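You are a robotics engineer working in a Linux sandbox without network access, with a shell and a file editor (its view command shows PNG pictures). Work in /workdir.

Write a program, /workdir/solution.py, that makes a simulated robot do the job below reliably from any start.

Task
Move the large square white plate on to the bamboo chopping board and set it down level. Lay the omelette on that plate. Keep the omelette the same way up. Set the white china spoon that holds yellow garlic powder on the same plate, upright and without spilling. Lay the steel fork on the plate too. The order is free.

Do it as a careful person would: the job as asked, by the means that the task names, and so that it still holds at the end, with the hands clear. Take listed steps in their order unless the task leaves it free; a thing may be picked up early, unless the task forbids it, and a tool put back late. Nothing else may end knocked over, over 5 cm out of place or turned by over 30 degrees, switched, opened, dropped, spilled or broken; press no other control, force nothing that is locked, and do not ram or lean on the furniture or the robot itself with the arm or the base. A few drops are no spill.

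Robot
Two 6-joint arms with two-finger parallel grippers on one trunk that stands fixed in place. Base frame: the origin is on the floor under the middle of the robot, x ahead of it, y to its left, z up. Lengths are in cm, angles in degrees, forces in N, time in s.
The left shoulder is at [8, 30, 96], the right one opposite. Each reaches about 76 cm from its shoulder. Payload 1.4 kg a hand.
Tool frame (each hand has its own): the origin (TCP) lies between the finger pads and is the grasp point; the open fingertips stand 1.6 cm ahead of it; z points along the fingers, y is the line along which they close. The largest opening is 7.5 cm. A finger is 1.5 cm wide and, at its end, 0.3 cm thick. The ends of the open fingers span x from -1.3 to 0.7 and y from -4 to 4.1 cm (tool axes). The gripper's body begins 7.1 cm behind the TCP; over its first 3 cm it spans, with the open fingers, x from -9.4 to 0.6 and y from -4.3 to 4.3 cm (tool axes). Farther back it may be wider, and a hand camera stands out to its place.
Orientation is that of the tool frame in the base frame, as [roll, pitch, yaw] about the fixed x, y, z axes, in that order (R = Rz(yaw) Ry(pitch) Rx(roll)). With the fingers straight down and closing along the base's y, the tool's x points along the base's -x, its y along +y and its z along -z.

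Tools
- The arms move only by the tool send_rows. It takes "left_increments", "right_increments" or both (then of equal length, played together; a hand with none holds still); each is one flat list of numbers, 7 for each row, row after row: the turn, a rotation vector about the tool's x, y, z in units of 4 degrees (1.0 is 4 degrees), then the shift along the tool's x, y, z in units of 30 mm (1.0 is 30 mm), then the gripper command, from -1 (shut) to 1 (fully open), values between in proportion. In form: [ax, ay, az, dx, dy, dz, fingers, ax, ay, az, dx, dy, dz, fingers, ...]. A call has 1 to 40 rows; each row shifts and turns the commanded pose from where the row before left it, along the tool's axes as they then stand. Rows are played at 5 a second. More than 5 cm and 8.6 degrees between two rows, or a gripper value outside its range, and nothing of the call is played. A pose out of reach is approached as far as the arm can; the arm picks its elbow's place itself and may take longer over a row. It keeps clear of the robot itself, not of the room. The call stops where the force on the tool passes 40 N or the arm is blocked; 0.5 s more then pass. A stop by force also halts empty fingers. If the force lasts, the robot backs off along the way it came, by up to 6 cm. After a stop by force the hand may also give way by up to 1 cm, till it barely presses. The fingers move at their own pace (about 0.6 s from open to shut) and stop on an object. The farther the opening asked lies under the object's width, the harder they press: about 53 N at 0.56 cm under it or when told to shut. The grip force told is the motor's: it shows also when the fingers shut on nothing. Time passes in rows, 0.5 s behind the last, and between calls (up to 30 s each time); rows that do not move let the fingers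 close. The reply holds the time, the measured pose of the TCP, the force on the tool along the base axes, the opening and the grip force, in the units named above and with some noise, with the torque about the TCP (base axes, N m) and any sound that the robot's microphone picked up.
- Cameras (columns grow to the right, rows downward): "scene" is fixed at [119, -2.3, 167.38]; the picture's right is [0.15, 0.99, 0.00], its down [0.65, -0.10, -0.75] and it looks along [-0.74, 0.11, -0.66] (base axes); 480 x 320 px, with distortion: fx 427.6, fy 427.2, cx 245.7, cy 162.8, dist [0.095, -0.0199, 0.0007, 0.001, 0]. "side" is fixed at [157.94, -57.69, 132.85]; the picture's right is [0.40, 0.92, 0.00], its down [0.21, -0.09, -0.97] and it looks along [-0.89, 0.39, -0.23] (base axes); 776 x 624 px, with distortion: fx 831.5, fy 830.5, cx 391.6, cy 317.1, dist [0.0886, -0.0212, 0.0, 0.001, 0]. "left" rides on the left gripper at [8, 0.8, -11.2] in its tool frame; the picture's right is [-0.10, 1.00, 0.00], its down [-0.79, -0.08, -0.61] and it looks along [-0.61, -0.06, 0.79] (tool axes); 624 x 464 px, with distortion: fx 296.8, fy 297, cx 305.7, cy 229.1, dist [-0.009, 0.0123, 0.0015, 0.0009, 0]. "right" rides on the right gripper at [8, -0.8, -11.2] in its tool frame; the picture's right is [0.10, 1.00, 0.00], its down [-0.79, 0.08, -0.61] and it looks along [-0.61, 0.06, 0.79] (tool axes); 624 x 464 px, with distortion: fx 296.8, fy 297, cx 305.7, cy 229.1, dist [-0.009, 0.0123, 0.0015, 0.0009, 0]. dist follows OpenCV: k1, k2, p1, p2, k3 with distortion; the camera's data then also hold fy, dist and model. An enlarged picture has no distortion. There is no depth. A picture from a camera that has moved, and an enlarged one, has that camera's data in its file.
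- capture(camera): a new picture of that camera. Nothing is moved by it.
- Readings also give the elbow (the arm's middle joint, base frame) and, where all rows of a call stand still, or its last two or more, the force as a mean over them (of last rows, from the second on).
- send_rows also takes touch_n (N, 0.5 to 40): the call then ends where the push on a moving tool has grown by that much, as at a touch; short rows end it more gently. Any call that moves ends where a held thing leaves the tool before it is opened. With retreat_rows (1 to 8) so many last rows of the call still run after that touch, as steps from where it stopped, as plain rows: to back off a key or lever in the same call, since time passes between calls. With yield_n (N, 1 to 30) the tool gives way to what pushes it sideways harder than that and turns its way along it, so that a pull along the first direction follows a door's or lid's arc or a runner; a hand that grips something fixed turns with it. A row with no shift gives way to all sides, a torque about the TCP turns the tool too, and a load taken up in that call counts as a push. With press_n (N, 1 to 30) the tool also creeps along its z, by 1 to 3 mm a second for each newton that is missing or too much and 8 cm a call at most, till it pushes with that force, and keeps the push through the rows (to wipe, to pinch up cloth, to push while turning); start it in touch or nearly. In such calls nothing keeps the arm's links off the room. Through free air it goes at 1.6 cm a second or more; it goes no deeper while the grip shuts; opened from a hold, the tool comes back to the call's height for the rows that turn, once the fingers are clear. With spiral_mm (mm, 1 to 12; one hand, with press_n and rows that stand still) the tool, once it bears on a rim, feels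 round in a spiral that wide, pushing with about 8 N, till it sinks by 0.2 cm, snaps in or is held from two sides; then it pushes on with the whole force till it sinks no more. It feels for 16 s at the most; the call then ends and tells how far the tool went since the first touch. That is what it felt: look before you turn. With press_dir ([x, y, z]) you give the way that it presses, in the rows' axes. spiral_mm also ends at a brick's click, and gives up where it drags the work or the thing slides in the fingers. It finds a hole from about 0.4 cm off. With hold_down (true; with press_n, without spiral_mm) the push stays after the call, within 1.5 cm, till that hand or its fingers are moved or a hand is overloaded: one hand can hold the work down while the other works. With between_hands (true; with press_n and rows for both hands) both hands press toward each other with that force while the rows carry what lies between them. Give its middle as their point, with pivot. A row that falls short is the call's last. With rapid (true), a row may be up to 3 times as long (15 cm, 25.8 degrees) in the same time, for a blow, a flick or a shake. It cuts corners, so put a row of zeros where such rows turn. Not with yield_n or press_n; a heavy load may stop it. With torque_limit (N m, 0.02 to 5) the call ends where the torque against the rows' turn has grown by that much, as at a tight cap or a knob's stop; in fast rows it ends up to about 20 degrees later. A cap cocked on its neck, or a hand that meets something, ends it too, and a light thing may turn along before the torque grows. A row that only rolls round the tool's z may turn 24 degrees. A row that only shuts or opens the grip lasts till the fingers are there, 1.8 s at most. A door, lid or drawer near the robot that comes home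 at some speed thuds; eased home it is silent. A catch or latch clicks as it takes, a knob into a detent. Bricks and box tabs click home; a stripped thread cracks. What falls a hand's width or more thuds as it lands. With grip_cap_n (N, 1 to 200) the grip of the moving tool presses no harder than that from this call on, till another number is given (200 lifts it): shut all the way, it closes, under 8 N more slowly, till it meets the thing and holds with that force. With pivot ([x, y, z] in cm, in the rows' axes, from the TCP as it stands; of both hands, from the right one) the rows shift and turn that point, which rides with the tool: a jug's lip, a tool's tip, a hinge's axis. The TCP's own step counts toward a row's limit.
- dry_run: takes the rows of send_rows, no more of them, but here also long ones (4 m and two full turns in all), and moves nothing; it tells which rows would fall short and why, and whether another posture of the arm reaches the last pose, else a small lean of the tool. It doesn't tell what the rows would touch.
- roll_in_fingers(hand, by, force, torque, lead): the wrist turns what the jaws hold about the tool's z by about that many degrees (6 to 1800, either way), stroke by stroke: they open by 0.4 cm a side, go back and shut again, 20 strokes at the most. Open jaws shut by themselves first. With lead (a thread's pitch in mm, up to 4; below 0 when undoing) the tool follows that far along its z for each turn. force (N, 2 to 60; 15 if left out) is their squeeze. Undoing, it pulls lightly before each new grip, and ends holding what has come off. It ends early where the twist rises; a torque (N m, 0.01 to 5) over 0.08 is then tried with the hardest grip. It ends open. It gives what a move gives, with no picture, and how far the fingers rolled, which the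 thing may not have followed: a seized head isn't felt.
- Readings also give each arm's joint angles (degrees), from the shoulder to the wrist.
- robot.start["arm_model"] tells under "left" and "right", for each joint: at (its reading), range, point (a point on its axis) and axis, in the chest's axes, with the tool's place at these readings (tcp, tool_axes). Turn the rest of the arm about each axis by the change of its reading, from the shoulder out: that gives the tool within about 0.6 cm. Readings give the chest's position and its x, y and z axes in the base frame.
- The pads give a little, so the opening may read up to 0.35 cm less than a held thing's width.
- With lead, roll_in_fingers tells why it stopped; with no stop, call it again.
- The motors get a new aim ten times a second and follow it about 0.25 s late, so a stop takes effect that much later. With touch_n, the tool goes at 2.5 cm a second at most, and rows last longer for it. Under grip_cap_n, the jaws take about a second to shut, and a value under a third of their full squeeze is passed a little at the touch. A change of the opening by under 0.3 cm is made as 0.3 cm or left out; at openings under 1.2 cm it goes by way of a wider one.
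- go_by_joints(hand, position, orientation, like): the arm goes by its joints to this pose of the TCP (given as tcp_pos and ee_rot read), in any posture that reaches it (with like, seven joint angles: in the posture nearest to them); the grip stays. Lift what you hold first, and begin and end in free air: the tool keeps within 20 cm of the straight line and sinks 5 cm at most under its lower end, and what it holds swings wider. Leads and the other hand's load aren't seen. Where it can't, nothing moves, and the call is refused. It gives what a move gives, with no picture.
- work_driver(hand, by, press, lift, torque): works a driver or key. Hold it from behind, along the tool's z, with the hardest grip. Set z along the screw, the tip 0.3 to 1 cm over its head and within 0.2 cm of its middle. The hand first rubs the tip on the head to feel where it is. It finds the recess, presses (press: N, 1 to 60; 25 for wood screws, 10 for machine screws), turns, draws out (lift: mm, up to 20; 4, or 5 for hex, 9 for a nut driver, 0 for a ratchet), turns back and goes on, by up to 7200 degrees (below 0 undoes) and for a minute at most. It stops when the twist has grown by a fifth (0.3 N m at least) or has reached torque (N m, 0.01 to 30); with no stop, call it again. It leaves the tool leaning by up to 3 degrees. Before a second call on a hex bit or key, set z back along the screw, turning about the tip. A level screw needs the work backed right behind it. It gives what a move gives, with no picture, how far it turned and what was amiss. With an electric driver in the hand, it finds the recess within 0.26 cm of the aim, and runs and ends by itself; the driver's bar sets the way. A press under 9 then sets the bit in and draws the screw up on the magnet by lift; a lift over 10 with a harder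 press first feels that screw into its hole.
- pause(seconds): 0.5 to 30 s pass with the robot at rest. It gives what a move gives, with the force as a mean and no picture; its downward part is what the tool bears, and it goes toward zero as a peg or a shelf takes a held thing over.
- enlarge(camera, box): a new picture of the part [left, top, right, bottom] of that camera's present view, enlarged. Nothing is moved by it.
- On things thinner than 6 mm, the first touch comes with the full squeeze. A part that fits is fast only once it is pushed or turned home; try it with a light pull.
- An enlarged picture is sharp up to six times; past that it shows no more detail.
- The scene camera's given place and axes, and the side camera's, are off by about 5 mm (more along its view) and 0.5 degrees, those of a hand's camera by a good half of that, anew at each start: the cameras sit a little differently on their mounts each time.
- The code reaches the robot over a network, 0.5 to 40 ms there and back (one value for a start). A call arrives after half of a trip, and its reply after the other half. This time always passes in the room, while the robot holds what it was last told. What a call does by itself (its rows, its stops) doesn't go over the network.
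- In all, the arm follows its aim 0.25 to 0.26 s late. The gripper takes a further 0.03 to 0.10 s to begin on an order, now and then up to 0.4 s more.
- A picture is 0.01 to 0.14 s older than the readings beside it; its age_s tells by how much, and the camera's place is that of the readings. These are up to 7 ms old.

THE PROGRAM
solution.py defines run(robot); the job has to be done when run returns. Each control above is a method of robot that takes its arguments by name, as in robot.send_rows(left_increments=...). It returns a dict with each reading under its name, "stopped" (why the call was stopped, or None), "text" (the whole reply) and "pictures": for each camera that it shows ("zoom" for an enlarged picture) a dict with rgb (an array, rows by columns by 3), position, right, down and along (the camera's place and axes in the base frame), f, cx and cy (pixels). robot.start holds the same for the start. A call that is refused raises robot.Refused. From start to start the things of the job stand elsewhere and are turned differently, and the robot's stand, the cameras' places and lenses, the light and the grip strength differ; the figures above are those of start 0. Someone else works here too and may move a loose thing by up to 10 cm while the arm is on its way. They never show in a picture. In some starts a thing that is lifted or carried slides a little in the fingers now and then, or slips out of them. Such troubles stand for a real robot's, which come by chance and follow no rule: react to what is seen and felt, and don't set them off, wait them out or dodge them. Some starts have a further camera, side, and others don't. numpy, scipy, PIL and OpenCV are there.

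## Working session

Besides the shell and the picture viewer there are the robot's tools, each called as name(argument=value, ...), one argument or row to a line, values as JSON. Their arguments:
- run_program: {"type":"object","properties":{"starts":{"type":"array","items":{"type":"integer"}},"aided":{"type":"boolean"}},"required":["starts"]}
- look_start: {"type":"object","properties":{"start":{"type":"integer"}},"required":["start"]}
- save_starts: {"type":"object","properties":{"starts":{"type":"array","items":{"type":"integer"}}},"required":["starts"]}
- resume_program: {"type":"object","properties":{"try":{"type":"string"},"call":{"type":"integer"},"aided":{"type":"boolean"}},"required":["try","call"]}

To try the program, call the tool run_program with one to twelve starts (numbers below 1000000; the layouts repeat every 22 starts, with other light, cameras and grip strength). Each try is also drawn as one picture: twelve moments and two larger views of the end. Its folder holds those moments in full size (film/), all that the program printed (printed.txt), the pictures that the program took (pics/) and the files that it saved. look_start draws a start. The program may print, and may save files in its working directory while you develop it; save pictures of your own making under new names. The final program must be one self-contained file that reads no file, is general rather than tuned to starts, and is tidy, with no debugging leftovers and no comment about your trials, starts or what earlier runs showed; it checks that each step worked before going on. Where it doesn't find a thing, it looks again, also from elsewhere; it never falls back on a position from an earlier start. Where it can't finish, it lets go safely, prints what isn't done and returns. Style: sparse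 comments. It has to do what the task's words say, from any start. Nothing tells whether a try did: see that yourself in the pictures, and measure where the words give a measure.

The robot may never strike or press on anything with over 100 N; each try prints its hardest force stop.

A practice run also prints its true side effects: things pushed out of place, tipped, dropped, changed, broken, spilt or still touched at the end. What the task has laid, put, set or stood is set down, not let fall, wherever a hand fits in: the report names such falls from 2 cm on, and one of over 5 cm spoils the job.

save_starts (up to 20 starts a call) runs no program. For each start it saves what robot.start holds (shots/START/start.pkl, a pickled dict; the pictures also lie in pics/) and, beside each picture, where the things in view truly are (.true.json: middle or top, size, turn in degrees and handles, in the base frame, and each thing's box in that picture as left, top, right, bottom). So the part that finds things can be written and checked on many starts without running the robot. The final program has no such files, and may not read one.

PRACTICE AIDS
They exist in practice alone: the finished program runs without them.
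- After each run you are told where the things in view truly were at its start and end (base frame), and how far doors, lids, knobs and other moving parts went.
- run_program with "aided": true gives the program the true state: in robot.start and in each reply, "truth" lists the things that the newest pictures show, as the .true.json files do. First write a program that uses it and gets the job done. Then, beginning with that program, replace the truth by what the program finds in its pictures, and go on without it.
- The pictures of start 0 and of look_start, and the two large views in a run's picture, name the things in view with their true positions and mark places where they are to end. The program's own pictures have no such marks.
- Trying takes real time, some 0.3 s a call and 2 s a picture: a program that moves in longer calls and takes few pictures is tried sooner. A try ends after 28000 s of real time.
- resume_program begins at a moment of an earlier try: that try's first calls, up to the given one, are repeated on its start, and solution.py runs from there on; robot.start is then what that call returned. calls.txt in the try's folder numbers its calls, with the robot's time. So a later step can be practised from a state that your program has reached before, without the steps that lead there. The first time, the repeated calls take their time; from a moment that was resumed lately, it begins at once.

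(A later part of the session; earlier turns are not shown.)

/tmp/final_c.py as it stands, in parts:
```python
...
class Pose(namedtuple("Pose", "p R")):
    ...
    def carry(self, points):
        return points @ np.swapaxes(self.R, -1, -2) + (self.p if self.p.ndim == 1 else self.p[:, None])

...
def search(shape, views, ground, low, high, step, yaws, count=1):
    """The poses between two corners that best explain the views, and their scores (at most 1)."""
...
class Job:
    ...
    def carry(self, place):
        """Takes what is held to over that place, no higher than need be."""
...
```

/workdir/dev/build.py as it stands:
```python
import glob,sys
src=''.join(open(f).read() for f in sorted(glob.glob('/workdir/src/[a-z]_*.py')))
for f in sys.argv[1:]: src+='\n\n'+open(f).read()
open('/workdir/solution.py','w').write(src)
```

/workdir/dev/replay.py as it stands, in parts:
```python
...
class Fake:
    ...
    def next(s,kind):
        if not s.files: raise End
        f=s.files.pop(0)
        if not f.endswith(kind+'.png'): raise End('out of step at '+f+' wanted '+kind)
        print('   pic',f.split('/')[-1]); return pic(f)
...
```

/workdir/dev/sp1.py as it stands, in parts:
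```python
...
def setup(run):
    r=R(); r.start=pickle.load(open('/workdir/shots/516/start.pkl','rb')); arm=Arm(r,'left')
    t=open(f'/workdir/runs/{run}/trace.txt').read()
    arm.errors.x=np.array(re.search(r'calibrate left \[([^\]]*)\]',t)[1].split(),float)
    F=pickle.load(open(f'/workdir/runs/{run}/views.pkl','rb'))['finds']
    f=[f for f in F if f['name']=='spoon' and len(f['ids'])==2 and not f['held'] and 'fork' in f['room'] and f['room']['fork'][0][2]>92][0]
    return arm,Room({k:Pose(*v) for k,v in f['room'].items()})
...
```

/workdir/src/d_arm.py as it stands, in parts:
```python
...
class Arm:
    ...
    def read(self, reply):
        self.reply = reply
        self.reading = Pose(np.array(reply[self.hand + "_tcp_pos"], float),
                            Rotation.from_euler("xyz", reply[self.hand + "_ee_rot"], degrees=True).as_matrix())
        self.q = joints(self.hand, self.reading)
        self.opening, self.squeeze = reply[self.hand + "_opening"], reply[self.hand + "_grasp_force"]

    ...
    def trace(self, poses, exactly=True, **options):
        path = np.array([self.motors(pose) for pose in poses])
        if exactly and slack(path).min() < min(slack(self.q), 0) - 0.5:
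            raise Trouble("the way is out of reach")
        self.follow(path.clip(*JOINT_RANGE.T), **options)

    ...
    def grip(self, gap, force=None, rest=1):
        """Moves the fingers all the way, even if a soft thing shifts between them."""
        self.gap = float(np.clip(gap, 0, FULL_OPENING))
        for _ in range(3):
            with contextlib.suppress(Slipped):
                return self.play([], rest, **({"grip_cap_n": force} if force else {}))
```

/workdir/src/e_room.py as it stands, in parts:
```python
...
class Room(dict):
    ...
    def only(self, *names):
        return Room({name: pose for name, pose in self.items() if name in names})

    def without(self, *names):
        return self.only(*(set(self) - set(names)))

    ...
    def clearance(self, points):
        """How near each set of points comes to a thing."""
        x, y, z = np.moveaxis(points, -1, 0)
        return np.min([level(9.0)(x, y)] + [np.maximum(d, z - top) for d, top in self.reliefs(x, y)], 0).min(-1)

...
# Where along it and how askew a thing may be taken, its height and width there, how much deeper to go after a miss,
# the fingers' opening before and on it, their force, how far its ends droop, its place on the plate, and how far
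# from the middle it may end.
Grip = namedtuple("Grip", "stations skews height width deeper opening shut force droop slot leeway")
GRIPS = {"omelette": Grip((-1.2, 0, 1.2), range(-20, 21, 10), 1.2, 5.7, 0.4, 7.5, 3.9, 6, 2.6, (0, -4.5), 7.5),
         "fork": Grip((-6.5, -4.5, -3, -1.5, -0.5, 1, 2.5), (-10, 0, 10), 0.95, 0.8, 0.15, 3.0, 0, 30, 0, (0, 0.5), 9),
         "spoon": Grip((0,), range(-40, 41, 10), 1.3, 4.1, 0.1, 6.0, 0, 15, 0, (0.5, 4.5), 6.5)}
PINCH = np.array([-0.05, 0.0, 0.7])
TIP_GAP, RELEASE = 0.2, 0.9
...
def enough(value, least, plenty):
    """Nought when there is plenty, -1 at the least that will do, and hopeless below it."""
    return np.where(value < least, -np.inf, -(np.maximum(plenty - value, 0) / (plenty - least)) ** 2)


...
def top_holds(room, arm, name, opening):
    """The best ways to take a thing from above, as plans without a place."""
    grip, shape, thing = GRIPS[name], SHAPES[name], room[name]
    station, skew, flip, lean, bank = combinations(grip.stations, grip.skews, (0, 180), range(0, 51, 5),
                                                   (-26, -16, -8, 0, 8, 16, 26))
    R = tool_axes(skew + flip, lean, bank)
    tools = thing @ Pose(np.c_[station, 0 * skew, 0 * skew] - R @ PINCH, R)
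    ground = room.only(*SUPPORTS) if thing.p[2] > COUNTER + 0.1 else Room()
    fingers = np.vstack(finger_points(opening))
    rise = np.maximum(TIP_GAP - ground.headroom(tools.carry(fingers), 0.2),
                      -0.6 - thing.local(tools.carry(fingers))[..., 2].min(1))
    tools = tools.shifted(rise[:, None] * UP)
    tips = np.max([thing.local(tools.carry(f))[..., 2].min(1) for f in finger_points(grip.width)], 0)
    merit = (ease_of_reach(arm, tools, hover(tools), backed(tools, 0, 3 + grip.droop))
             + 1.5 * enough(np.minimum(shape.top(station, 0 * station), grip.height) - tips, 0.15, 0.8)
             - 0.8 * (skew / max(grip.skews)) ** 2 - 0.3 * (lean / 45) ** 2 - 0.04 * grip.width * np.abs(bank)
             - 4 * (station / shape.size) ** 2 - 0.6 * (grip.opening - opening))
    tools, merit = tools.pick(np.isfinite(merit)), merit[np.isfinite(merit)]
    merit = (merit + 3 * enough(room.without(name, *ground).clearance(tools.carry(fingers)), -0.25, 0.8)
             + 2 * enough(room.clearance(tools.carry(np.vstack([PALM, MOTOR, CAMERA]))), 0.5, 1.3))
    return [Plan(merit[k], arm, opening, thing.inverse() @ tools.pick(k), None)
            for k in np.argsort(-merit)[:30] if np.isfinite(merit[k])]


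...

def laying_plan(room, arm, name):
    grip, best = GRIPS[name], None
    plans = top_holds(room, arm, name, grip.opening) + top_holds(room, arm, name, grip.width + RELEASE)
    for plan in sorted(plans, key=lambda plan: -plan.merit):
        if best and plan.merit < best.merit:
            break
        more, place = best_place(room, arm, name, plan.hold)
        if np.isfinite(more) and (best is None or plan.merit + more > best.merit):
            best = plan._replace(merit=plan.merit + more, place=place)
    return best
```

```bash
cd /workdir; sed -i 's/range(0, 51, 5),/range(0, 46, 5),/' src/e_room.py; python3 - <<'E'
import glob,re
import numpy as np
src=''.join(open(f).read() for f in sorted(glob.glob('/workdir/src/[a-z]_*.py'))); exec(src)
rows=[]
for f in sorted(glob.glob('runs/0[1-4]*/trace.txt')):
    if f[5:8]<'015': continue
    s=int(f.split('start')[1].split('/')[0]); L=open(f).read().split('\n')
    for i,l in enumerate(L):
        m=re.search(r'close_in . spoon -> plan m=(\S+) lean=(\S+) bank=(\S+) hold=\((\S+) (\S+) (\S+) y(\S+)\)',l)
        if not m: continue
        skew=(float(m[7])+90)%180-90
        if abs(skew)<15 and abs(float(m[3]))<3: continue
        end=next((k for k in range(i,len(L)) if 'lay . spoon' in L[k]),len(L)-1)
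        g=next((k for k in range(i,end) if 'grip (0, 15)' in L[k]),None)
        if g is None: continue
        t=lambda a,b:max([int(x.split('tilt')[1]) for x in L[a:b] if 'TRUE' in x and 'spoon' in x and 'None' not in x.split('tilt')[1]] or [-1])
        rows.append((abs(float(m[7]))>90,abs(skew),f"{f.split('/')[1]:13} L{s%22:<2} {'over handle' if abs(float(m[7]))>90 else 'from front '} skew {abs(skew):.0f} lean {m[2]} bank {m[3]:>2}{L[g].split(')')[1]} tilt {t(i,g+1)}/{t(g+1,end)} {L[end].split('spoon',1)[1][:32]}"))
for r in sorted(rows): print(r[2])
E
```

```text
017_start67   L1  from front  skew 20 lean 35 bank  0 o=4.14 f=10.5 z=91.83 tilt 1/7 
018_start1    L1  from front  skew 20 lean 35 bank  0 o=4.16 f=12.3 z=91.82 tilt 0/4 
018_start57   L13 from front  skew 20 lean 40 bank  0 o=3.92 f=14.0 z=95.16 tilt 9/8 
018_start67   L1  from front  skew 20 lean 35 bank  0 o=4.14 f=13.5 z=91.97 tilt 0/7 
019_start117  L7  from front  skew 20 lean 25 bank  0 o=4.06 f=9.6 z=91.80 tilt 1/2 
025_start201  L3  from front  skew 20 lean 30 bank  0 o=4.12 f=13.5 z=91.59 tilt 0/5 
025_start265  L1  from front  skew 20 lean 35 bank  0 o=4.12 f=11.8 z=91.90 tilt 0/3 
039_start485  L1  from front  skew 20 lean 35 bank  0 o=4.0 f=12.5 z=91.68 tilt 0/8 
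040_start402  L6  from front  skew 20 lean 30 bank  0 o=3.94 f=12.1 z=91.88 tilt 0/2 
040_start403  L7  from front  skew 20 lean 25 bank  0 o=4.03 f=11.7 z=91.75 tilt 1/1 
041_start265  L1  from front  skew 20 lean 35 bank  0 o=4.19 f=11.2 z=91.88 tilt 0/7 
041_start67   L1  from front  skew 20 lean 35 bank  0 o=4.03 f=13.8 z=91.97 tilt 1/1 
016_start69   L3  from front  skew 24 lean 35 bank -8 o=4.23 f=14.6 z=92.55 tilt 0/2  !! Stopped stopped in row 37 (l
017_start69   L3  from front  skew 24 lean 35 bank -8 o=4.23 f=12.5 z=92.07 tilt 1/5 
025_start201  L3  from front  skew 24 lean 35 bank -8 o=4.26 f=15.2 z=92.21 tilt 0/0  !! Stopped stopped in row 11 (l
043_start509  L3  from front  skew 24 lean 35 bank -8 o=0.03 f=0.1 z=92.35 tilt 0/-1  !! Lost the spoon is not in the
015_start44   L0  from front  skew 30 lean 45 bank  0 o=4.28 f=11.5 z=91.68 tilt 0/1 
015_start62   L18 from front  skew 30 lean 35 bank  0 o=4.29 f=9.2 z=91.86 tilt 0/1 
016_start66   L0  from front  skew 30 lean 40 bank  0 o=4.24 f=13.1 z=91.61 tilt 1/2 
017_start94   L6  from front  skew 30 lean 30 bank  0 o=4.28 f=13.9 z=91.97 tilt 0/3 
018_start60   L16 from front  skew 30 lean 30 bank  0 o=4.3 f=16.0 z=94.84 tilt 0/1  !! Stopped stopped in row 4 (le
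019_start110  L0  from front  skew 30 lean 40 bank  0 o=4.28 f=14.1 z=91.57 tilt 1/4 
019_start116  L6  from front  skew 30 lean 30 bank  0 o=4.29 f=13.5 z=91.93 tilt 1/1 
025_start219  L21 from front  skew 30 lean 35 bank  0 o=4.28 f=13.2 z=91.76 tilt 1/2 
018_start60   L16 from front  skew 40 lean 35 bank  0 o=4.32 f=9.4 z=94.50 tilt 0/1 
047_start201  L3  from front  skew 40 lean 35 bank  0 o=4.36 f=12.4 z=91.59 tilt 0/4 
015_start48   L4  over handle skew 12 lean 44 bank -8 o=0.23 f=22.1 z=92.35 tilt 3/-1  !! Lost the spoon is not in the
015_start65   L21 over handle skew 20 lean 45 bank  0 o=4.19 f=16.6 z=91.68 tilt 0/1 
025_start260  L18 over handle skew 20 lean 45 bank  0 o=4.09 f=10.5 z=91.69 tilt 0/1 
047_start422  L4  over handle skew 20 lean 50 bank  0 o=1.22 f=13.8 z=91.64 tilt 1/-1  !! Lost the spoon is not in the
015_start48   L4  over handle skew 30 lean 40 bank  0 o=4.05 f=14.7 z=91.85 tilt 0/1 
018_start62   L18 over handle skew 30 lean 35 bank  0 o=0.38 f=20.2 z=92.15 tilt 37/-1  !! Lost the spoon is not in the
019_start114  L4  over handle skew 30 lean 45 bank  0 o=4.29 f=12.1 z=91.91 tilt 0/0 
039_start436  L18 over handle skew 30 lean 40 bank  0 o=4.23 f=13.9 z=91.78 tilt 0/0 
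047_start400  L4  over handle skew 30 lean 45 bank  0 o=4.28 f=14.3 z=91.45 tilt 1/1 
047_start444  L4  over handle skew 30 lean 50 bank  0 o=4.3 f=13.8 z=91.34 tilt 0/2 
040_start400  L4  over handle skew 32 lean 44 bank -8 o=0.23 f=16.3 z=92.30 tilt 1/-1  !! Lost the spoon is not in the
017_start70   L4  over handle skew 40 lean 45 bank  0 o=4.29 f=13.7 z=91.64 tilt 0/3 
019_start113  L3  over handle skew 40 lean 45 bank  0 o=4.29 f=16.4 z=91.67 tilt 0/4 
047_start421  L3  over handle skew 40 lean 50 bank  0 o=4.28 f=14.9 z=91.58 tilt 1/7 
047_start443  L3  over handle skew 40 lean 45 bank  0 o=4.29 f=16.9 z=92.07 tilt 0/34 
047_start509  L3  over handle skew 40 lean 50 bank  0 o=4.28 f=13.4 z=91.64 tilt 3/1 
```

```bash
cd /workdir; python3 - <<'E'
p='src/e_room.py'; s=open(p).read()
def sub(a,b):
    global s
    assert s.count(a)==1,a; s=s.replace(a,b)
sub('Grip((0,), range(-40, 41, 10), 1.3, 4.1, 0.1, 6.0,','Grip((0,), range(-50, 51, 10), 1.3, 4.1, 0.1, 7.4,')
sub('''             - 0.8 * (skew / max(grip.skews)) ** 2 - 0.3 * (lean / 45) ** 2 - 0.04 * grip.width * np.abs(bank)
             - 4 * (station / shape.size) ** 2 - 0.6 * (grip.opening - opening))
''','''             - (skew / max(grip.skews)) ** 2 - 0.3 * (lean / 45) ** 2 - 0.04 * grip.width * np.abs(bank)
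             - 4 * (station / shape.size) ** 2 + 0.7 * enough(opening - grip.width, 0.8, 2.0))
''')
sub('''    merit = (merit + 3 * enough(room.without(name, *ground).clearance(tools.carry(fingers)), -0.25, 0.8)
''','''    merit = (merit + 3 * enough(room.without(name, *ground).clearance(tools.carry(fingers)), -0.25, 0.8)
             + 3 * enough(room.only(name).clearance(tools.carry(fingers)), -1.0, 0.4)
''')
sub('''    plans = top_holds(room, arm, name, grip.opening) + top_holds(room, arm, name, grip.width + RELEASE)
''','''    openings = np.linspace(grip.width + RELEASE, grip.opening, 3)
    plans = [plan for opening in openings for plan in top_holds(room, arm, name, opening)]
''')
sub("# the fingers' opening before and on it,","# the fingers' widest opening and that on it,")
open(p,'w').write(s)
E
sed -n '/^# Where along/,/^GRIPS/p' src/e_room.py
cat > dev/sp4.py <<'E'
import sys,glob,pickle,re,time
def load(d):
    g={}; exec(''.join(open(f).read() for f in sorted(glob.glob(d+'/[a-z]_*.py'))),g); return g
import numpy as np
V=[load('/tmp/src_040'),load('/workdir/src')]
class R: pass
start=pickle.load(open('/workdir/shots/516/start.pkl','rb'))
seen={}
for d in sorted(glob.glob('/workdir/runs/0[1-4]*/views.pkl'),reverse=True):
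    run=d.split('/')[-2]; lay=int(run.split('start')[1])%22
    if seen.get(lay,0)>=(4 if lay in(3,4) else 1) or run[:3] in('040',): continue
    t=open(d.replace('views.pkl','trace.txt')).read()
    if 'DROP' in t: continue
    F=pickle.load(open(d,'rb'))['finds']; out=[]
    try: x=np.array(re.search(r'calibrate left \[([^\]]*)\]',t)[1].split(),float); assert len(x)==17
    except Exception: continue
    for name in sys.argv[1:]:
        f=[f for f in F if f['name']==name and len(f['ids'])==2 and not f['held'] and f['room']['plate'][0][1]>f['room']['board'][0][1]-5 and (name=='omelette' or f['room'].get({'spoon':'fork','fork':'omelette'}[name],[[0,0,0]])[0][2]>92)]
        if not f: break
        line=f'{run:13} L{lay:<2} {name[:4]}'
        for g in V:
            r=R(); r.start=start; arm=g['Arm'](r,'left'); arm.errors.x=x
            room=g['Room']({k:g['Pose'](*v) for k,v in f[0]['room'].items()}); t0=time.time()
            v=g['laying_plan'](room,arm,name)
            line+=' | '+(f"m={v.merit:5.2f} o={v.opening:.1f} lean={np.degrees(np.arcsin(-v.hold.R[2,0])):2.0f} bank={np.degrees(np.arcsin(v.hold.R[2,1])):2.0f} yaw={v.hold.yaw:4.0f} x={v.hold.p[0]:4.1f}" if v else 'none')
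        out.append(line)
    else:
        seen[lay]=seen.get(lay,0)+1; print('\n'.join(out),flush=True)
E
timeout 550 python3 dev/sp4.py spoon | sort -k2,2V
```

```text
# Where along it and how askew a thing may be taken, its height and width there, how much deeper to go after a miss,
# the fingers' widest opening and that on it, their force, how far its ends droop, its place on the plate, and how far
# from the middle it may end.
Grip = namedtuple("Grip", "stations skews height width deeper opening shut force droop slot leeway")
GRIPS = {"omelette": Grip((-1.2, 0, 1.2), range(-20, 21, 10), 1.2, 5.7, 0.4, 7.5, 3.9, 6, 2.6, (0, -4.5), 7.5),
019_start110  L0  spoo | m=-0.99 o=6.0 lean=40 bank= 0 yaw=  30 x= 0.4 | m=-0.90 o=6.2 lean=40 bank= 0 yaw=  30 x= 0.4
019_start112  L2  spoo | m=-0.63 o=6.0 lean=40 bank= 0 yaw= 170 x=-0.5 | m=-0.62 o=6.2 lean=40 bank= 0 yaw= 170 x=-0.5
047_start201  L3  spoo | m=-1.81 o=6.0 lean=35 bank=-8 yaw= -24 x= 0.3 | m=-1.58 o=7.4 lean=45 bank= 0 yaw=-130 x=-0.3
047_start421  L3  spoo | m=-1.80 o=6.0 lean=35 bank=-8 yaw= -24 x= 0.3 | m=-1.51 o=7.4 lean=40 bank= 0 yaw=-130 x=-0.3
047_start443  L3  spoo | m=-1.81 o=6.0 lean=45 bank= 0 yaw=-140 x=-0.4 | m=-1.65 o=6.2 lean=45 bank= 0 yaw=-140 x=-0.4
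047_start509  L3  spoo | m=-1.52 o=6.0 lean=35 bank=-8 yaw= -24 x= 0.3 | m=-1.24 o=7.4 lean=40 bank= 0 yaw=-130 x=-0.3
019_start114  L4  spoo | m=-0.89 o=6.0 lean=45 bank= 0 yaw= 150 x=-0.5 | m=-0.80 o=6.2 lean=45 bank= 0 yaw= 150 x=-0.5
047_start400  L4  spoo | m=-1.10 o=6.0 lean=45 bank= 0 yaw= 140 x=-0.4 | m=-0.94 o=6.2 lean=45 bank= 0 yaw= 140 x=-0.4
047_start422  L4  spoo | m=-0.77 o=6.0 lean=45 bank= 0 yaw= 150 x=-0.5 | m=-0.68 o=6.2 lean=45 bank= 0 yaw= 150 x=-0.5
047_start444  L4  spoo | m=-1.10 o=6.0 lean=45 bank= 0 yaw= 140 x=-0.4 | m=-0.94 o=6.2 lean=45 bank= 0 yaw= 140 x=-0.4
039_start489  L5  spoo | m=-0.15 o=6.0 lean=20 bank= 0 yaw= 180 x=-0.3 | m=-0.15 o=6.2 lean=20 bank= 0 yaw= 180 x=-0.3
019_start116  L6  spoo | m=-0.63 o=6.0 lean=30 bank= 0 yaw= -30 x= 0.3 | m=-0.54 o=6.2 lean=30 bank= 0 yaw= -30 x= 0.3
039_start491  L7  spoo | m=-0.34 o=6.0 lean=20 bank= 0 yaw=  10 x= 0.3 | m=-0.38 o=6.2 lean=20 bank= 0 yaw=  10 x= 0.3
043_start514  L8  spoo | m=-0.29 o=6.0 lean=25 bank= 0 yaw=-170 x=-0.3 | m=-0.28 o=6.2 lean=25 bank= 0 yaw=-170 x=-0.3
043_start515  L9  spoo | m=-0.44 o=6.0 lean=25 bank= 0 yaw=  -0 x= 0.3 | m=-0.44 o=6.2 lean=25 bank= 0 yaw=  -0 x= 0.3
047_start516  L10 spoo | m=-0.43 o=6.0 lean=25 bank= 0 yaw= 180 x=-0.3 | m=-0.43 o=6.2 lean=25 bank= 0 yaw= 180 x=-0.3
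041_start319  L11 spoo | m=-0.22 o=6.0 lean=25 bank= 0 yaw=  10 x= 0.3 | m=-0.22 o=6.2 lean=25 bank= 0 yaw=  10 x= 0.3
025_start278  L14 spoo | m=-0.19 o=6.0 lean=25 bank= 0 yaw=  -0 x= 0.3 | m=-0.19 o=6.2 lean=25 bank= 0 yaw=  -0 x= 0.3
025_start279  L15 spoo | m=-0.14 o=6.0 lean=25 bank= 0 yaw=-180 x=-0.3 | m=-0.14 o=6.2 lean=25 bank= 0 yaw=-180 x=-0.3
025_start215  L17 spoo | m=-0.13 o=6.0 lean=25 bank= 0 yaw=  -0 x= 0.3 | m=-0.13 o=6.2 lean=25 bank= 0 yaw=  -0 x= 0.3
039_start436  L18 spoo | m=-0.77 o=6.0 lean=40 bank= 0 yaw=-150 x=-0.4 | m=-0.68 o=6.2 lean=40 bank= 0 yaw=-150 x=-0.4
025_start219  L21 spoo | m=-0.71 o=6.0 lean=35 bank= 0 yaw= -30 x= 0.4 | m=-0.62 o=6.2 lean=35 bank= 0 yaw= -30 x= 0.4
041_start67   L1  spoo | m=-0.78 o=6.0 lean=35 bank= 0 yaw=  20 x= 0.4 | m=-0.74 o=6.2 lean=35 bank= 0 yaw=  20 x= 0.4
025_start34   L12 spoo | m=-0.81 o=6.0 lean=25 bank= 0 yaw=  -0 x= 0.3 | m=-0.81 o=6.2 lean=25 bank= 0 yaw=  -0 x= 0.3
025_start35   L13 spoo | m=-0.31 o=6.0 lean=20 bank= 0 yaw=  -0 x= 0.3 | m=-0.31 o=6.2 lean=20 bank= 0 yaw=  -0 x= 0.3
015_start60   L16 spoo | m=-0.21 o=6.0 lean=30 bank= 0 yaw= -10 x= 0.4 | m=-0.20 o=6.2 lean=30 bank= 0 yaw= -10 x= 0.4
039_start19   L19 spoo | m=-0.11 o=6.0 lean=20 bank= 0 yaw=  -0 x= 0.3 | m=-0.11 o=6.2 lean=20 bank= 0 yaw=  -0 x= 0.3
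041_start64   L20 spoo | m=-0.10 o=6.0 lean=20 bank= 0 yaw=  -0 x= 0.3 | m=-0.10 o=6.2 lean=20 bank= 0 yaw=  -0 x= 0.3
```

```bash
cd /workdir; timeout 500 python3 dev/sp4.py omelette fork | sort -k3,3 -k2,2V | awk -F'|' '{a=$2; b=$3; sub(/m=[^o]*/,"",a); sub(/m=[^o]*/,"",b); gsub(/-0 /," 0 ",a); gsub(/-0 /," 0 ",b); gsub(/ /,"",a); gsub(/ /,"",b); gsub(/-180/,"180",a); gsub(/-180/,"180",b); if (a!=b) print; else n++} END{print n" same"}'; python3 dev/build.py dev/tp.py dev/trace.py; python3 -c "import solution"
```

```text
019_start114  L4  fork | m=-0.79 o=3.0 lean=25 bank=-8 yaw=   4 x= 1.3 | m=-0.88 o=2.4 lean=25 bank=-8 yaw=   4 x= 1.3
039_start491  L7  omel | m=-0.58 o=7.5 lean=20 bank= 0 yaw= 170 x=-1.5 | m=-0.62 o=7.5 lean=40 bank= 0 yaw= 180 x=-1.7
52 same
```

run_program(
  starts=[509,201,421,443,465,422],
  aided=true,
)

```text
start 509: the program ran to its end; ended at 336 s after 214 calls; force stops 0; side effects: none; picture: runs/048_start509/film.png
truly, at the start (base frame, cm): square dinner plate middle [55.0, -7.0, 93.1], turned -90.0 degrees; chopping board top [55.7, 15.5, 91.7], turned 0.0 degrees; omelette middle [51.5, 38.0, 91.0]; china garlic spoon middle [62.0, 39.9, 91.4], turned -90.0 degrees; fork middle [43.0, 42.0, 91.1], turned -90.0 degrees; kitchen scale tare button middle [44.4, -12.5, 91.9], slid to -0.0 (shut 0.0, open 0.2); bamboo chopping board middle [54.0, 18.0, 90.9], turned 0.0 degrees; kitchen scale middle [53.0, -7.0, 90.9], turned -90.0 degrees; top right island drawer middle [62.7, -13.0, 77.9], slid to 0.0 (shut 0.0, open 47.5); island cupboard door middle [42.9, 44.9, 51.0], turned to 0.0 degrees (shut 0.0, open 108.0); second right island drawer middle [62.7, -13.0, 63.5], slid to 0.0 (shut 0.0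, open 47.5)
truly, at the end (base frame, cm): square dinner plate middle [54.2, 16.7, 93.0], turned -90.0 degrees; chopping board top [55.7, 15.5, 91.7], turned 0.0 degrees; omelette middle [52.1, 12.6, 93.6]; china garlic spoon middle [54.7, 21.2, 93.9], turned -15.0 degrees; fork middle [55.0, 16.8, 94.0], turned 162.0 degrees; bamboo chopping board middle [54.0, 18.0, 90.9], turned 0.0 degrees; kitchen scale tare button middle [44.4, -12.5, 91.9], slid to -0.0 (shut 0.0, open 0.2)
truly, parts that move: kitchen scale tare button slides from 0 (shut) to 2 (open) mm: -0 at the start, -0 to -0 on the way, -0 at the end; top right island drawer slides from 0 (shut) to 475 (open) mm: 0 at the start, 0 to 0 on the way, 0 at the end; island cupboard door turns from 0 (shut) to 108 (open) degrees: 0 at the start, 0 to 0 on the way, 0 at the end; second right island drawer slides from 0 (shut) to 475 (open) mm: 0 at the start, 0 to 0 on the way, 0 at the end
#142 lay . spoon !! Lost the spoon is not in the fingers
#167 glide left (64.59 35.41 93.42 y135) 0.70 !! Trouble the way is out of reach
#167 lay . spoon !! Trouble the way is out of reach
real 608

start 201: the program ran to its end; ended at 354 s after 217 calls; force stops 0; side effects: none; picture: runs/048_start201/film.png
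truly, at the start (base frame, cm): square dinner plate middle [55.0, -7.0, 93.1], turned -90.0 degrees; chopping board top [55.7, 15.5, 91.7], turned 0.0 degrees; omelette middle [51.5, 38.0, 91.0]; china garlic spoon middle [62.0, 39.9, 91.4], turned -90.0 degrees; fork middle [43.0, 42.0, 91.1], turned -90.0 degrees; kitchen scale tare button middle [44.4, -12.5, 91.9], slid to -0.0 (shut 0.0, open 0.2); bamboo chopping board middle [54.0, 18.0, 90.9], turned 0.0 degrees; kitchen scale middle [53.0, -7.0, 90.9], turned -90.0 degrees; top right island drawer middle [62.7, -13.0, 77.9], slid to 0.0 (shut 0.0, open 47.5); island cupboard door middle [42.9, 44.9, 51.0], turned to 0.0 degrees (shut 0.0, open 108.0); second right island drawer middle [62.7, -13.0, 63.5], slid to 0.0 (shut 0.0, open 47.5)
truly, at the end (base frame, cm): square dinner plate middle [54.2, 16.5, 93.0], turned -90.0 degrees; chopping board top [55.7, 15.5, 91.7], turned 0.0 degrees; omelette middle [52.0, 12.7, 93.6]; china garlic spoon middle [54.6, 21.9, 93.9], turned -15.0 degrees; fork middle [54.0, 17.8, 94.2], turned 168.0 degrees; bamboo chopping board middle [54.0, 18.0, 90.9], turned 0.0 degrees
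truly, parts that move: kitchen scale tare button slides from 0 (shut) to 2 (open) mm: -0 at the start, -0 to -0 on the way, -0 at the end; top right island drawer slides from 0 (shut) to 475 (open) mm: 0 at the start, 0 to 0 on the way, 0 at the end; island cupboard door turns from 0 (shut) to 108 (open) degrees: 0 at the start, 0 to 0 on the way, 0 at the end; second right island drawer slides from 0 (shut) to 475 (open) mm: 0 at the start, 0 to 0 on the way, 0 at the end
pose is now the measured one
#171 glide left (63.60 36.21 93.96 y137) 0.70 !! Slipped stopped in row 6 (left hand): the held thing left the
#171 lay . spoon !! Slipped stopped in row 6 (left hand): the held thing left the tool; the commanded pose is 
real 620

start 421: the program ran to its end; ended at 293 s after 174 calls; force stops 0; side effects: none; picture: runs/048_start421/film.png
truly, at the start (base frame, cm): square dinner plate middle [55.0, -7.0, 93.1], turned -90.0 degrees; chopping board top [55.7, 15.5, 91.7], turned 0.0 degrees; omelette middle [51.5, 38.0, 91.0]; china garlic spoon middle [62.0, 39.9, 91.4], turned -90.0 degrees; fork middle [43.0, 42.0, 91.1], turned -90.0 degrees; kitchen scale tare button middle [44.4, -12.5, 91.9], slid to -0.0 (shut 0.0, open 0.2); bamboo chopping board middle [54.0, 18.0, 90.9], turned 0.0 degrees; kitchen scale middle [53.0, -7.0, 90.9], turned -90.0 degrees; top right island drawer middle [62.7, -13.0, 77.9], slid to 0.0 (shut 0.0, open 47.5); island cupboard door middle [42.9, 44.9, 51.0], turned to 0.0 degrees (shut 0.0, open 108.0); second right island drawer middle [62.7, -13.0, 63.5], slid to 0.0 (shut 0.0, open 47.5)
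truly, at the end (base frame, cm): square dinner plate middle [54.6, 15.8, 93.0], turned -94.0 degrees; chopping board top [55.7, 15.5, 91.7], turned 0.0 degrees; omelette middle [52.4, 12.1, 93.6]; china garlic spoon middle [53.4, 20.3, 93.9], turned 10.0 degrees; fork middle [55.0, 16.9, 94.1], turned 166.0 degrees; bamboo chopping board middle [54.0, 18.0, 90.9], turned 0.0 degrees
truly, parts that move: kitchen scale tare button slides from 0 (shut) to 2 (open) mm: -0 at the start, -0 to -0 on the way, -0 at the end; top right island drawer slides from 0 (shut) to 475 (open) mm: 0 at the start, 0 to 0 on the way, 0 at the end; island cupboard door turns from 0 (shut) to 108 (open) degrees: 0 at the start, 0 to 0 on the way, 0 at the end; second right island drawer slides from 0 (shut) to 475 (open) mm: 0 at the start, 0 to 0 on the way, 0 at the end
#136 glide left (62.13 38.26 94.64 y136) !! Trouble the way is out of reach
#136 lay . spoon !! Trouble the way is out of reach
real 491

start 443: the program ran to its end; ended at 363 s after 197 calls; force stops 0; side effects: none; picture: runs/048_start443/film.png
truly, at the start (base frame, cm): square dinner plate middle [55.0, -7.0, 93.1], turned -90.0 degrees; chopping board top [55.7, 15.5, 91.7], turned 0.0 degrees; omelette middle [51.5, 38.0, 91.0]; china garlic spoon middle [62.0, 39.9, 91.4], turned -90.0 degrees; fork middle [43.0, 42.0, 91.1], turned -90.0 degrees; kitchen scale tare button middle [44.4, -12.5, 91.9], slid to -0.0 (shut 0.0, open 0.2); bamboo chopping board middle [54.0, 18.0, 90.9], turned 0.0 degrees; kitchen scale middle [53.0, -7.0, 90.9], turned -90.0 degrees; top right island drawer middle [62.7, -13.0, 77.9], slid to 0.0 (shut 0.0, open 47.5); island cupboard door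 middle [42.9, 44.9, 51.0], turned to 0.0 degrees (shut 0.0, open 108.0); second right island drawer middle [62.7, -13.0, 63.5], slid to 0.0 (shut 0.0, open 47.5)
truly, at the end (base frame, cm): square dinner plate middle [54.1, 16.7, 93.0], turned -90.0 degrees; chopping board top [55.7, 15.5, 91.7], turned 0.0 degrees; omelette middle [52.2, 13.0, 93.6]; china garlic spoon middle [54.7, 21.7, 93.9], turned -3.0 degrees; fork middle [54.8, 18.0, 94.1], turned 165.0 degrees; bamboo chopping board middle [54.0, 18.0, 90.9], turned 0.0 degrees; kitchen scale tare button middle [44.4, -12.5, 91.9], slid to -0.0 (shut 0.0, open 0.2)
truly, parts that move: kitchen scale tare button slides from 0 (shut) to 2 (open) mm: -0 at the start, -0 to -0 on the way, -0 at the end; top right island drawer slides from 0 (shut) to 475 (open) mm: 0 at the start, 0 to 0 on the way, 0 at the end; island cupboard door turns from 0 (shut) to 108 (open) degrees: 0 at the start, 0 to 0 on the way, 0 at the end; second right island drawer slides from 0 (shut) to 475 (open) mm: 0 at the start, 0 to 0 on the way, 0 at the end
   #117 stopped in row 24 (left hand): the held thing left the tool; the commanded pose is now the measured on
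#117 lay . fork !! Slipped stopped in row 24 (left hand): the held thing left the tool; the commanded pose is 
real 624

start 465: the program ran to its end; ended at 276 s after 167 calls; force stops 0; side effects: none; picture: runs/048_start465/film.png
truly, at the start (base frame, cm): square dinner plate middle [55.0, -7.0, 93.1], turned -90.0 degrees; chopping board top [55.7, 15.5, 91.7], turned 0.0 degrees; omelette middle [51.5, 38.0, 91.0]; china garlic spoon middle [62.0, 39.9, 91.4], turned -90.0 degrees; fork middle [43.0, 42.0, 91.1], turned -90.0 degrees; kitchen scale tare button middle [44.4, -12.5, 91.9], slid to -0.0 (shut 0.0, open 0.2); bamboo chopping board middle [54.0, 18.0, 90.9], turned 0.0 degrees; kitchen scale middle [53.0, -7.0, 90.9], turned -90.0 degrees; top right island drawer middle [62.7, -13.0, 77.9], slid to 0.0 (shut 0.0, open 47.5); island cupboard door middle [42.9, 44.9, 51.0], turned to 0.0 degrees (shut 0.0, open 108.0); second right island drawer middle [62.7, -13.0, 63.5], slid to 0.0 (shut 0.0, open 47.5)
truly, at the end (base frame, cm): square dinner plate middle [54.3, 16.3, 93.0], turned -90.0 degrees; chopping board top [55.7, 15.5, 91.7], turned 0.0 degrees; omelette middle [52.3, 12.2, 93.6]; china garlic spoon middle [54.5, 20.3, 93.9], turned 7.0 degrees; fork middle [54.5, 16.7, 94.1], turned 163.0 degrees; bamboo chopping board middle [54.0, 18.0, 90.9], turned 0.0 degrees; kitchen scale tare button middle [44.4, -12.5, 91.9], slid to -0.0 (shut 0.0, open 0.2)
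truly, parts that move: kitchen scale tare button slides from 0 (shut) to 2 (open) mm: -0 at the start, -0 to -0 on the way, -0 at the end; top right island drawer slides from 0 (shut) to 475 (open) mm: 0 at the start, 0 to 0 on the way, 0 at the end; island cupboard door turns from 0 (shut) to 108 (open) degrees: 0 at the start, 0 to 0 on the way, 0 at the end; second right island drawer slides from 0 (shut) to 475 (open) mm: 0 at the start, 0 to 0 on the way, 0 at the end

real 484

start 422: the program ran to its end; ended at 277 s after 167 calls; force stops 0; side effects: none; picture: runs/048_start422/film.png
truly, at the start (base frame, cm): square dinner plate middle [55.0, -7.0, 93.1], turned -90.0 degrees; chopping board top [55.7, 15.5, 91.7], turned 0.0 degrees; omelette middle [51.5, 38.0, 91.0]; china garlic spoon middle [61.9, 47.1, 91.4], turned 97.0 degrees; fork middle [46.0, 55.9, 91.1], turned -74.0 degrees; kitchen scale tare button middle [44.4, -12.5, 91.9], slid to -0.0 (shut 0.0, open 0.2); bamboo chopping board middle [54.0, 18.0, 90.9], turned 0.0 degrees; kitchen scale middle [53.0, -7.0, 90.9], turned -90.0 degrees; top right island drawer middle [62.7, -13.0, 77.9], slid to 0.0 (shut 0.0, open 47.5); island cupboard door middle [42.9, 44.9, 51.0], turned to 0.0 degrees (shut 0.0, open 108.0); second right island drawer middle [62.7, -13.0, 63.5], slid to 0.0 (shut 0.0, open 47.5)
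truly, at the end (base frame, cm): square dinner plate middle [54.5, 16.6, 93.0], turned -90.0 degrees; chopping board top [55.7, 15.5, 91.7], turned 0.0 degrees; omelette middle [52.4, 12.5, 93.6]; china garlic spoon middle [53.8, 21.1, 93.9], turned -20.0 degrees; fork middle [55.0, 17.0, 94.1], turned 164.0 degrees; bamboo chopping board middle [54.0, 18.0, 90.9], turned 0.0 degrees; kitchen scale tare button middle [44.4, -12.5, 91.9], slid to -0.0 (shut 0.0, open 0.2)
truly, parts that move: kitchen scale tare button slides from 0 (shut) to 2 (open) mm: -0 at the start, -0 to -0 on the way, -0 at the end; top right island drawer slides from 0 (shut) to 475 (open) mm: 0 at the start, 0 to 0 on the way, 0 at the end; island cupboard door turns from 0 (shut) to 108 (open) degrees: 0 at the start, 0 to 0 on the way, 0 at the end; second right island drawer slides from 0 (shut) to 475 (open) mm: 0 at the start, 0 to 0 on the way, 0 at the end

real 464
```

```bash
cd /workdir; for s in 509 201 421 443 465; do echo == $s; awk '/next_thing . -> spoon/{p=1} p' runs/048_start$s/trace.txt | grep "close_in\|find spoon 2v\|!!\|grip (0, 15\|lower\|TRUE.*spoon\|aim" | sed -E 's/ bias \[[^]]*\]//; s/ +/ /g; s/china garlic //; s/place=.*//; s/ F=.*//' | awk '/grip \(0, 15/{n=4} /close_in/{n=99} n>0{print; n--}' | cut -c1-100 | head -24; done
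```

```text
== 509
#135 close_in . spoon -> plan m=-1.24 lean=40 bank=0 hold=(-0.31 -0.37 1.84 y-130) 
#136 aim (62.16 37.24 90.00 y-91)
#139 find spoon 2v (62.16 37.48 90.00 y-96) score 0.24 off [-0.08 0.33 0. ] -6
#139 aim (62.08 37.64 90.00 y-104)
 TRUE #140 spoon [62.0, 39.9, 91.4] yaw -89.0 tilt 0
#141 lower miss [-0.1 -0.27 -0.34] [-0.3 0.1 -0.1] z=91.51
 TRUE #142 spoon [63.7, 36.6, 91.5] yaw -43.0 tilt 3
#142 grip (0, 15) o=1.46 f=11.1 z=92.15
#142 lay . spoon !! Lost the spoon is not in the fingers
 TRUE #143 spoon [63.7, 36.6, 91.4] yaw -42.0 tilt 0
#157 find spoon 2v (65.32 34.56 90.00 y-43) score 0.29 off [0.03 0.1 0. ] -1
#157 close_in . spoon -> plan m=-0.38 lean=45 bank=0 hold=(-0.52 -0.09 1.79 y-170) 
#158 aim (65.32 34.56 90.00 y-43)
#161 find spoon 2v (65.24 34.56 90.00 y-50) score 0.23 off [-0.05 0.1 0. ] -8
#161 aim (64.92 35.20 90.00 y-54)
#164 lower miss [-0.03 -0.11 -0.05] [ 0.1 0.1 -0.4] z=91.65
 TRUE #165 spoon [63.7, 36.6, 91.5] yaw -42.0 tilt 1
#165 grip (0, 15) o=3.97 f=16.8 z=91.40
#167 find spoon 2v (65.56 34.40 90.00 y-53) score -0.01 off [ 0.27 -0.06 0. ] -11
#167 glide left (64.59 35.41 93.42 y135) 0.70 !! Trouble the way is out of reach
#167 lay . spoon !! Trouble the way is out of reach
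#187 close_in . spoon -> plan m=-0.38 lean=45 bank=0 hold=(-0.52 -0.09 1.79 y-170) 
#188 aim (64.92 33.68 90.00 y-48)
#191 find spoon 2v (64.68 33.68 90.00 y-46) score 0.26 off [-0.2 0.03 0. ] 0
== 201
#139 close_in . spoon -> plan m=-1.67 lean=45 bank=0 hold=(-0.34 -0.41 1.79 y-130) 
#140 aim (61.32 38.92 90.00 y-97)
#143 find spoon 2v (61.00 38.76 90.00 y-100) score 0.20 off [-0.48 -0.04 0. ] -10
#143 aim (61.00 38.76 90.00 y-100)
#145 lower miss [-0.06 0.18 -0.21] [-0. 0.4 0.1] z=91.58
 TRUE #146 spoon [63.5, 36.2, 91.4] yaw -50.0 tilt 3
#146 grip (0, 15) o=1.35 f=9.4 z=92.06
#146 lay . spoon !! Lost the spoon is not in the fingers
 TRUE #147 spoon [63.6, 36.2, 91.4] yaw -50.0 tilt 0
 TRUE #149 spoon [63.5, 36.2, 91.4] yaw -50.0 tilt 0
#161 close_in . spoon -> plan m=-1.00 lean=45 bank=0 hold=(-0.52 -0.09 1.79 y-170) 
#162 aim (64.00 35.52 90.00 y-53)
#165 find spoon 2v (63.92 35.68 90.00 y-53) score 0.33 off [-0.23 0.15 0. ] -3
#165 aim (63.92 35.68 90.00 y-53)
#167 lower miss [ 0.02 0.17 -0.23] [-0. 0.5 0. ] z=91.46
 TRUE #168 spoon [63.6, 36.3, 91.5] yaw -49.0 tilt 0
#168 grip (0, 15) o=3.96 f=16.3 z=91.46
#170 find spoon 2v (63.72 38.56 90.00 y142) score -0.06 off [-0.56 2.91 0. ] -170
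 TRUE #171 spoon [64.4, 35.6, 91.4] yaw -48.0 tilt 0
#171 glide left (63.60 36.21 93.96 y137) 0.70 !! Slipped stopped in row 6 (left hand): the held thin
#190 close_in . spoon -> plan m=-0.92 lean=45 bank=0 hold=(-0.53 -0.00 1.79 y180) 
#191 aim (64.80 34.08 90.00 y-35)
#194 find spoon 2v (64.64 34.24 90.00 y-32) score 0.30 off [-0.34 0.26 0. ] 3
#194 aim (64.64 34.24 90.00 y-32)
== 421
#135 close_in . spoon -> plan m=-1.66 lean=40 bank=0 hold=(-0.31 -0.37 1.84 y-130) 
#136 aim (62.48 37.92 90.00 y-94)
#136 glide left (62.13 38.26 94.64 y136) !! Trouble the way is out of reach
#136 lay . spoon !! Trouble the way is out of reach
#148 find spoon 2v (62.24 37.84 90.00 y-91) score 0.30 off [-0.1 -0.15 0. ] -2
#148 close_in . spoon -> plan m=-1.55 lean=40 bank=0 hold=(-0.31 -0.37 1.84 y-130) 
#149 aim (62.24 37.84 90.00 y-91)
#152 find spoon 2v (62.16 37.92 90.00 y-94) score 0.28 off [-0.18 -0.07 0. ] -5
#152 aim (62.16 37.92 90.00 y-94)
#154 lower miss [-0.01 0.11 -0.16] [ 0. 0.3 -0. ] z=91.68
 TRUE #155 spoon [61.5, 39.8, 91.4] yaw -74.0 tilt 0
#155 grip (0, 15) o=4.26 f=13.2 z=91.71
#157 find spoon 2v (62.48 37.60 90.00 y-101) score 0.13 off [ 0.14 -0.36 0. ] -28
 TRUE #158 spoon [61.4, 39.8, 93.3] yaw -74.0 tilt 0
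 TRUE #159 spoon [53.5, 20.5, 96.8] yaw 11.0 tilt 0
== 443
#171 close_in . spoon -> plan m=-1.61 lean=40 bank=0 hold=(-0.31 -0.37 1.84 y-130) 
#172 aim (63.20 37.76 90.00 y-86)
#175 find spoon 2v (62.96 37.68 90.00 y-88) score 0.24 off [-0.07 -0.05 0. ] 2
#175 aim (62.96 37.68 90.00 y-96)
#177 lower miss [ 0.08 -0.13 -0.18] [-0. -0.1 -0.3] z=91.67
 TRUE #178 spoon [61.6, 39.7, 91.4] yaw -79.0 tilt 0
#178 grip (0, 15) o=4.29 f=16.2 z=91.67
#180 find spoon 2v (63.04 37.12 90.00 y-88) score 0.17 off [ 0.07 -0.45 0. ] -9
 TRUE #181 spoon [61.5, 39.7, 92.5] yaw -79.0 tilt 0
 TRUE #182 spoon [54.6, 22.1, 97.0] yaw 6.0 tilt 2
== 465
#141 close_in . spoon -> plan m=-1.31 lean=45 bank=0 hold=(-0.34 -0.41 1.79 y-130) 
#142 aim (62.16 37.52 90.00 y-90)
#145 find spoon 2v (62.08 37.36 90.00 y-93) score 0.14 off [-0.14 -0.04 0. ] -3
#145 aim (62.08 37.36 90.00 y-93)
#147 lower miss [ 0.02 -0.1 -0.46] [-0.3 0.5 0.1] z=91.33
 TRUE #148 spoon [61.5, 39.7, 91.5] yaw -79.0 tilt 1
#148 grip (0, 15) o=4.29 f=16.1 z=91.34
#150 find spoon 2v (61.44 36.88 90.00 y-86) score 0.06 off [-0.63 -0.36 0.1 ] -7
 TRUE #151 spoon [61.5, 39.7, 92.8] yaw -79.0 tilt 1
 TRUE #152 spoon [54.6, 20.4, 97.0] yaw 7.0 tilt 1
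```

```bash
cd /workdir; ls; ls src dev; diff -r src /tmp/src_040; md5sum /tmp/final_c.py solution.py; ls runs | tail -20
```

```text
dev
pics
runs
shots
solution.py
src
start0
viz
dev:
all.pkl
all2.pkl
arm0.py
b1.py
build.py
cams.py
chk.py
ed.py
ends.py
ev.py
ev2.py
exp1.py
exp2.py
exp3.py
exp4.py
exp5.py
fk1.py
fk2.py
fk3.py
glare.py
hands.py
inject.py
kin.py
lag.py
lib.py
mkcfg.py
mont.py
p1.py
p2.py
pics.py
rect.py
replay.py
seq.py
show.py
slide.py
sp1.py
sp2.py
sp3.py
sp4.py
sum.sh
summ.py
t1.py
tp.py
tr.sh
trace.py
truecam.py
v1.py
v10.py
v11.py
v12.py
v13.py
v14.py
v2.py
v3.py
v4.py
v5.py
v6.py
v7.py
v8.py
v9.py
vis0.py

src:
a_geom.py
b_shapes.py
c_vision.py
d_arm.py
e_room.py
f_job.py
diff -r src/d_arm.py /tmp/src_040/d_arm.py
21,24d20
< class Slipped(Stopped):
<     """It did so because it felt the held thing go."""
< 
< 
175,176c171
<                 why = self.reply["stopped"] or "out of reach"
<                 raise Slipped(why) if "left the tool" in why else Stopped(why)
---
>                 raise Stopped(self.reply["stopped"] or "out of reach")
214d208
<         """Moves the fingers all the way, even if a soft thing shifts between them."""
216,218c210
<         for _ in range(3):
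<             with contextlib.suppress(Slipped):
<                 return self.play([], rest, **({"grip_cap_n": force} if force else {}))
---
>         self.play([], rest, **({"grip_cap_n": force} if force else {}))
diff -r src/e_room.py /tmp/src_040/e_room.py
74c74
< # the fingers' widest opening and that on it, their force, how far its ends droop, its place on the plate, and how far
---
> # the fingers' opening before and on it, their force, how far its ends droop, its place on the plate, and how far
79c79
<          "spoon": Grip((0,), range(-50, 51, 10), 1.3, 4.1, 0.1, 7.4, 0, 15, 0, (0.5, 4.5), 6.5)}
---
>          "spoon": Grip((0,), range(-40, 41, 10), 1.3, 4.1, 0.1, 6.0, 0, 15, 0, (0.5, 4.5), 6.5)}
194,195c194,195
<              - (skew / max(grip.skews)) ** 2 - 0.3 * (lean / 45) ** 2 - 0.04 * grip.width * np.abs(bank)
<              - 4 * (station / shape.size) ** 2 + 0.7 * enough(opening - grip.width, 0.8, 2.0))
---
>              - 0.8 * (skew / max(grip.skews)) ** 2 - 0.3 * (lean / 45) ** 2 - 0.02 * np.abs(bank)
>              - 4 * (station / shape.size) ** 2 - 0.6 * (grip.opening - opening))
198d197
<              + 3 * enough(room.only(name).clearance(tools.carry(fingers)), -1.0, 0.4)
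230,231c229
<     openings = np.linspace(grip.width + RELEASE, grip.opening, 3)
<     plans = [plan for opening in openings for plan in top_holds(room, arm, name, opening)]
---
>     plans = top_holds(room, arm, name, grip.opening) + top_holds(room, arm, name, grip.width + RELEASE)
8c8d86a77a719e8b07f754fb210ee053  /tmp/final_c.py
c2e402b299e6af256c3e4d0fe30502e2  solution.py
043_start509
043_start514
043_start515
043_start516
045_start516
046_start516
047_start201
047_start400
047_start421
047_start422
047_start443
047_start444
047_start509
047_start516
048_start201
048_start421
048_start422
048_start443
048_start465
048_start509
```

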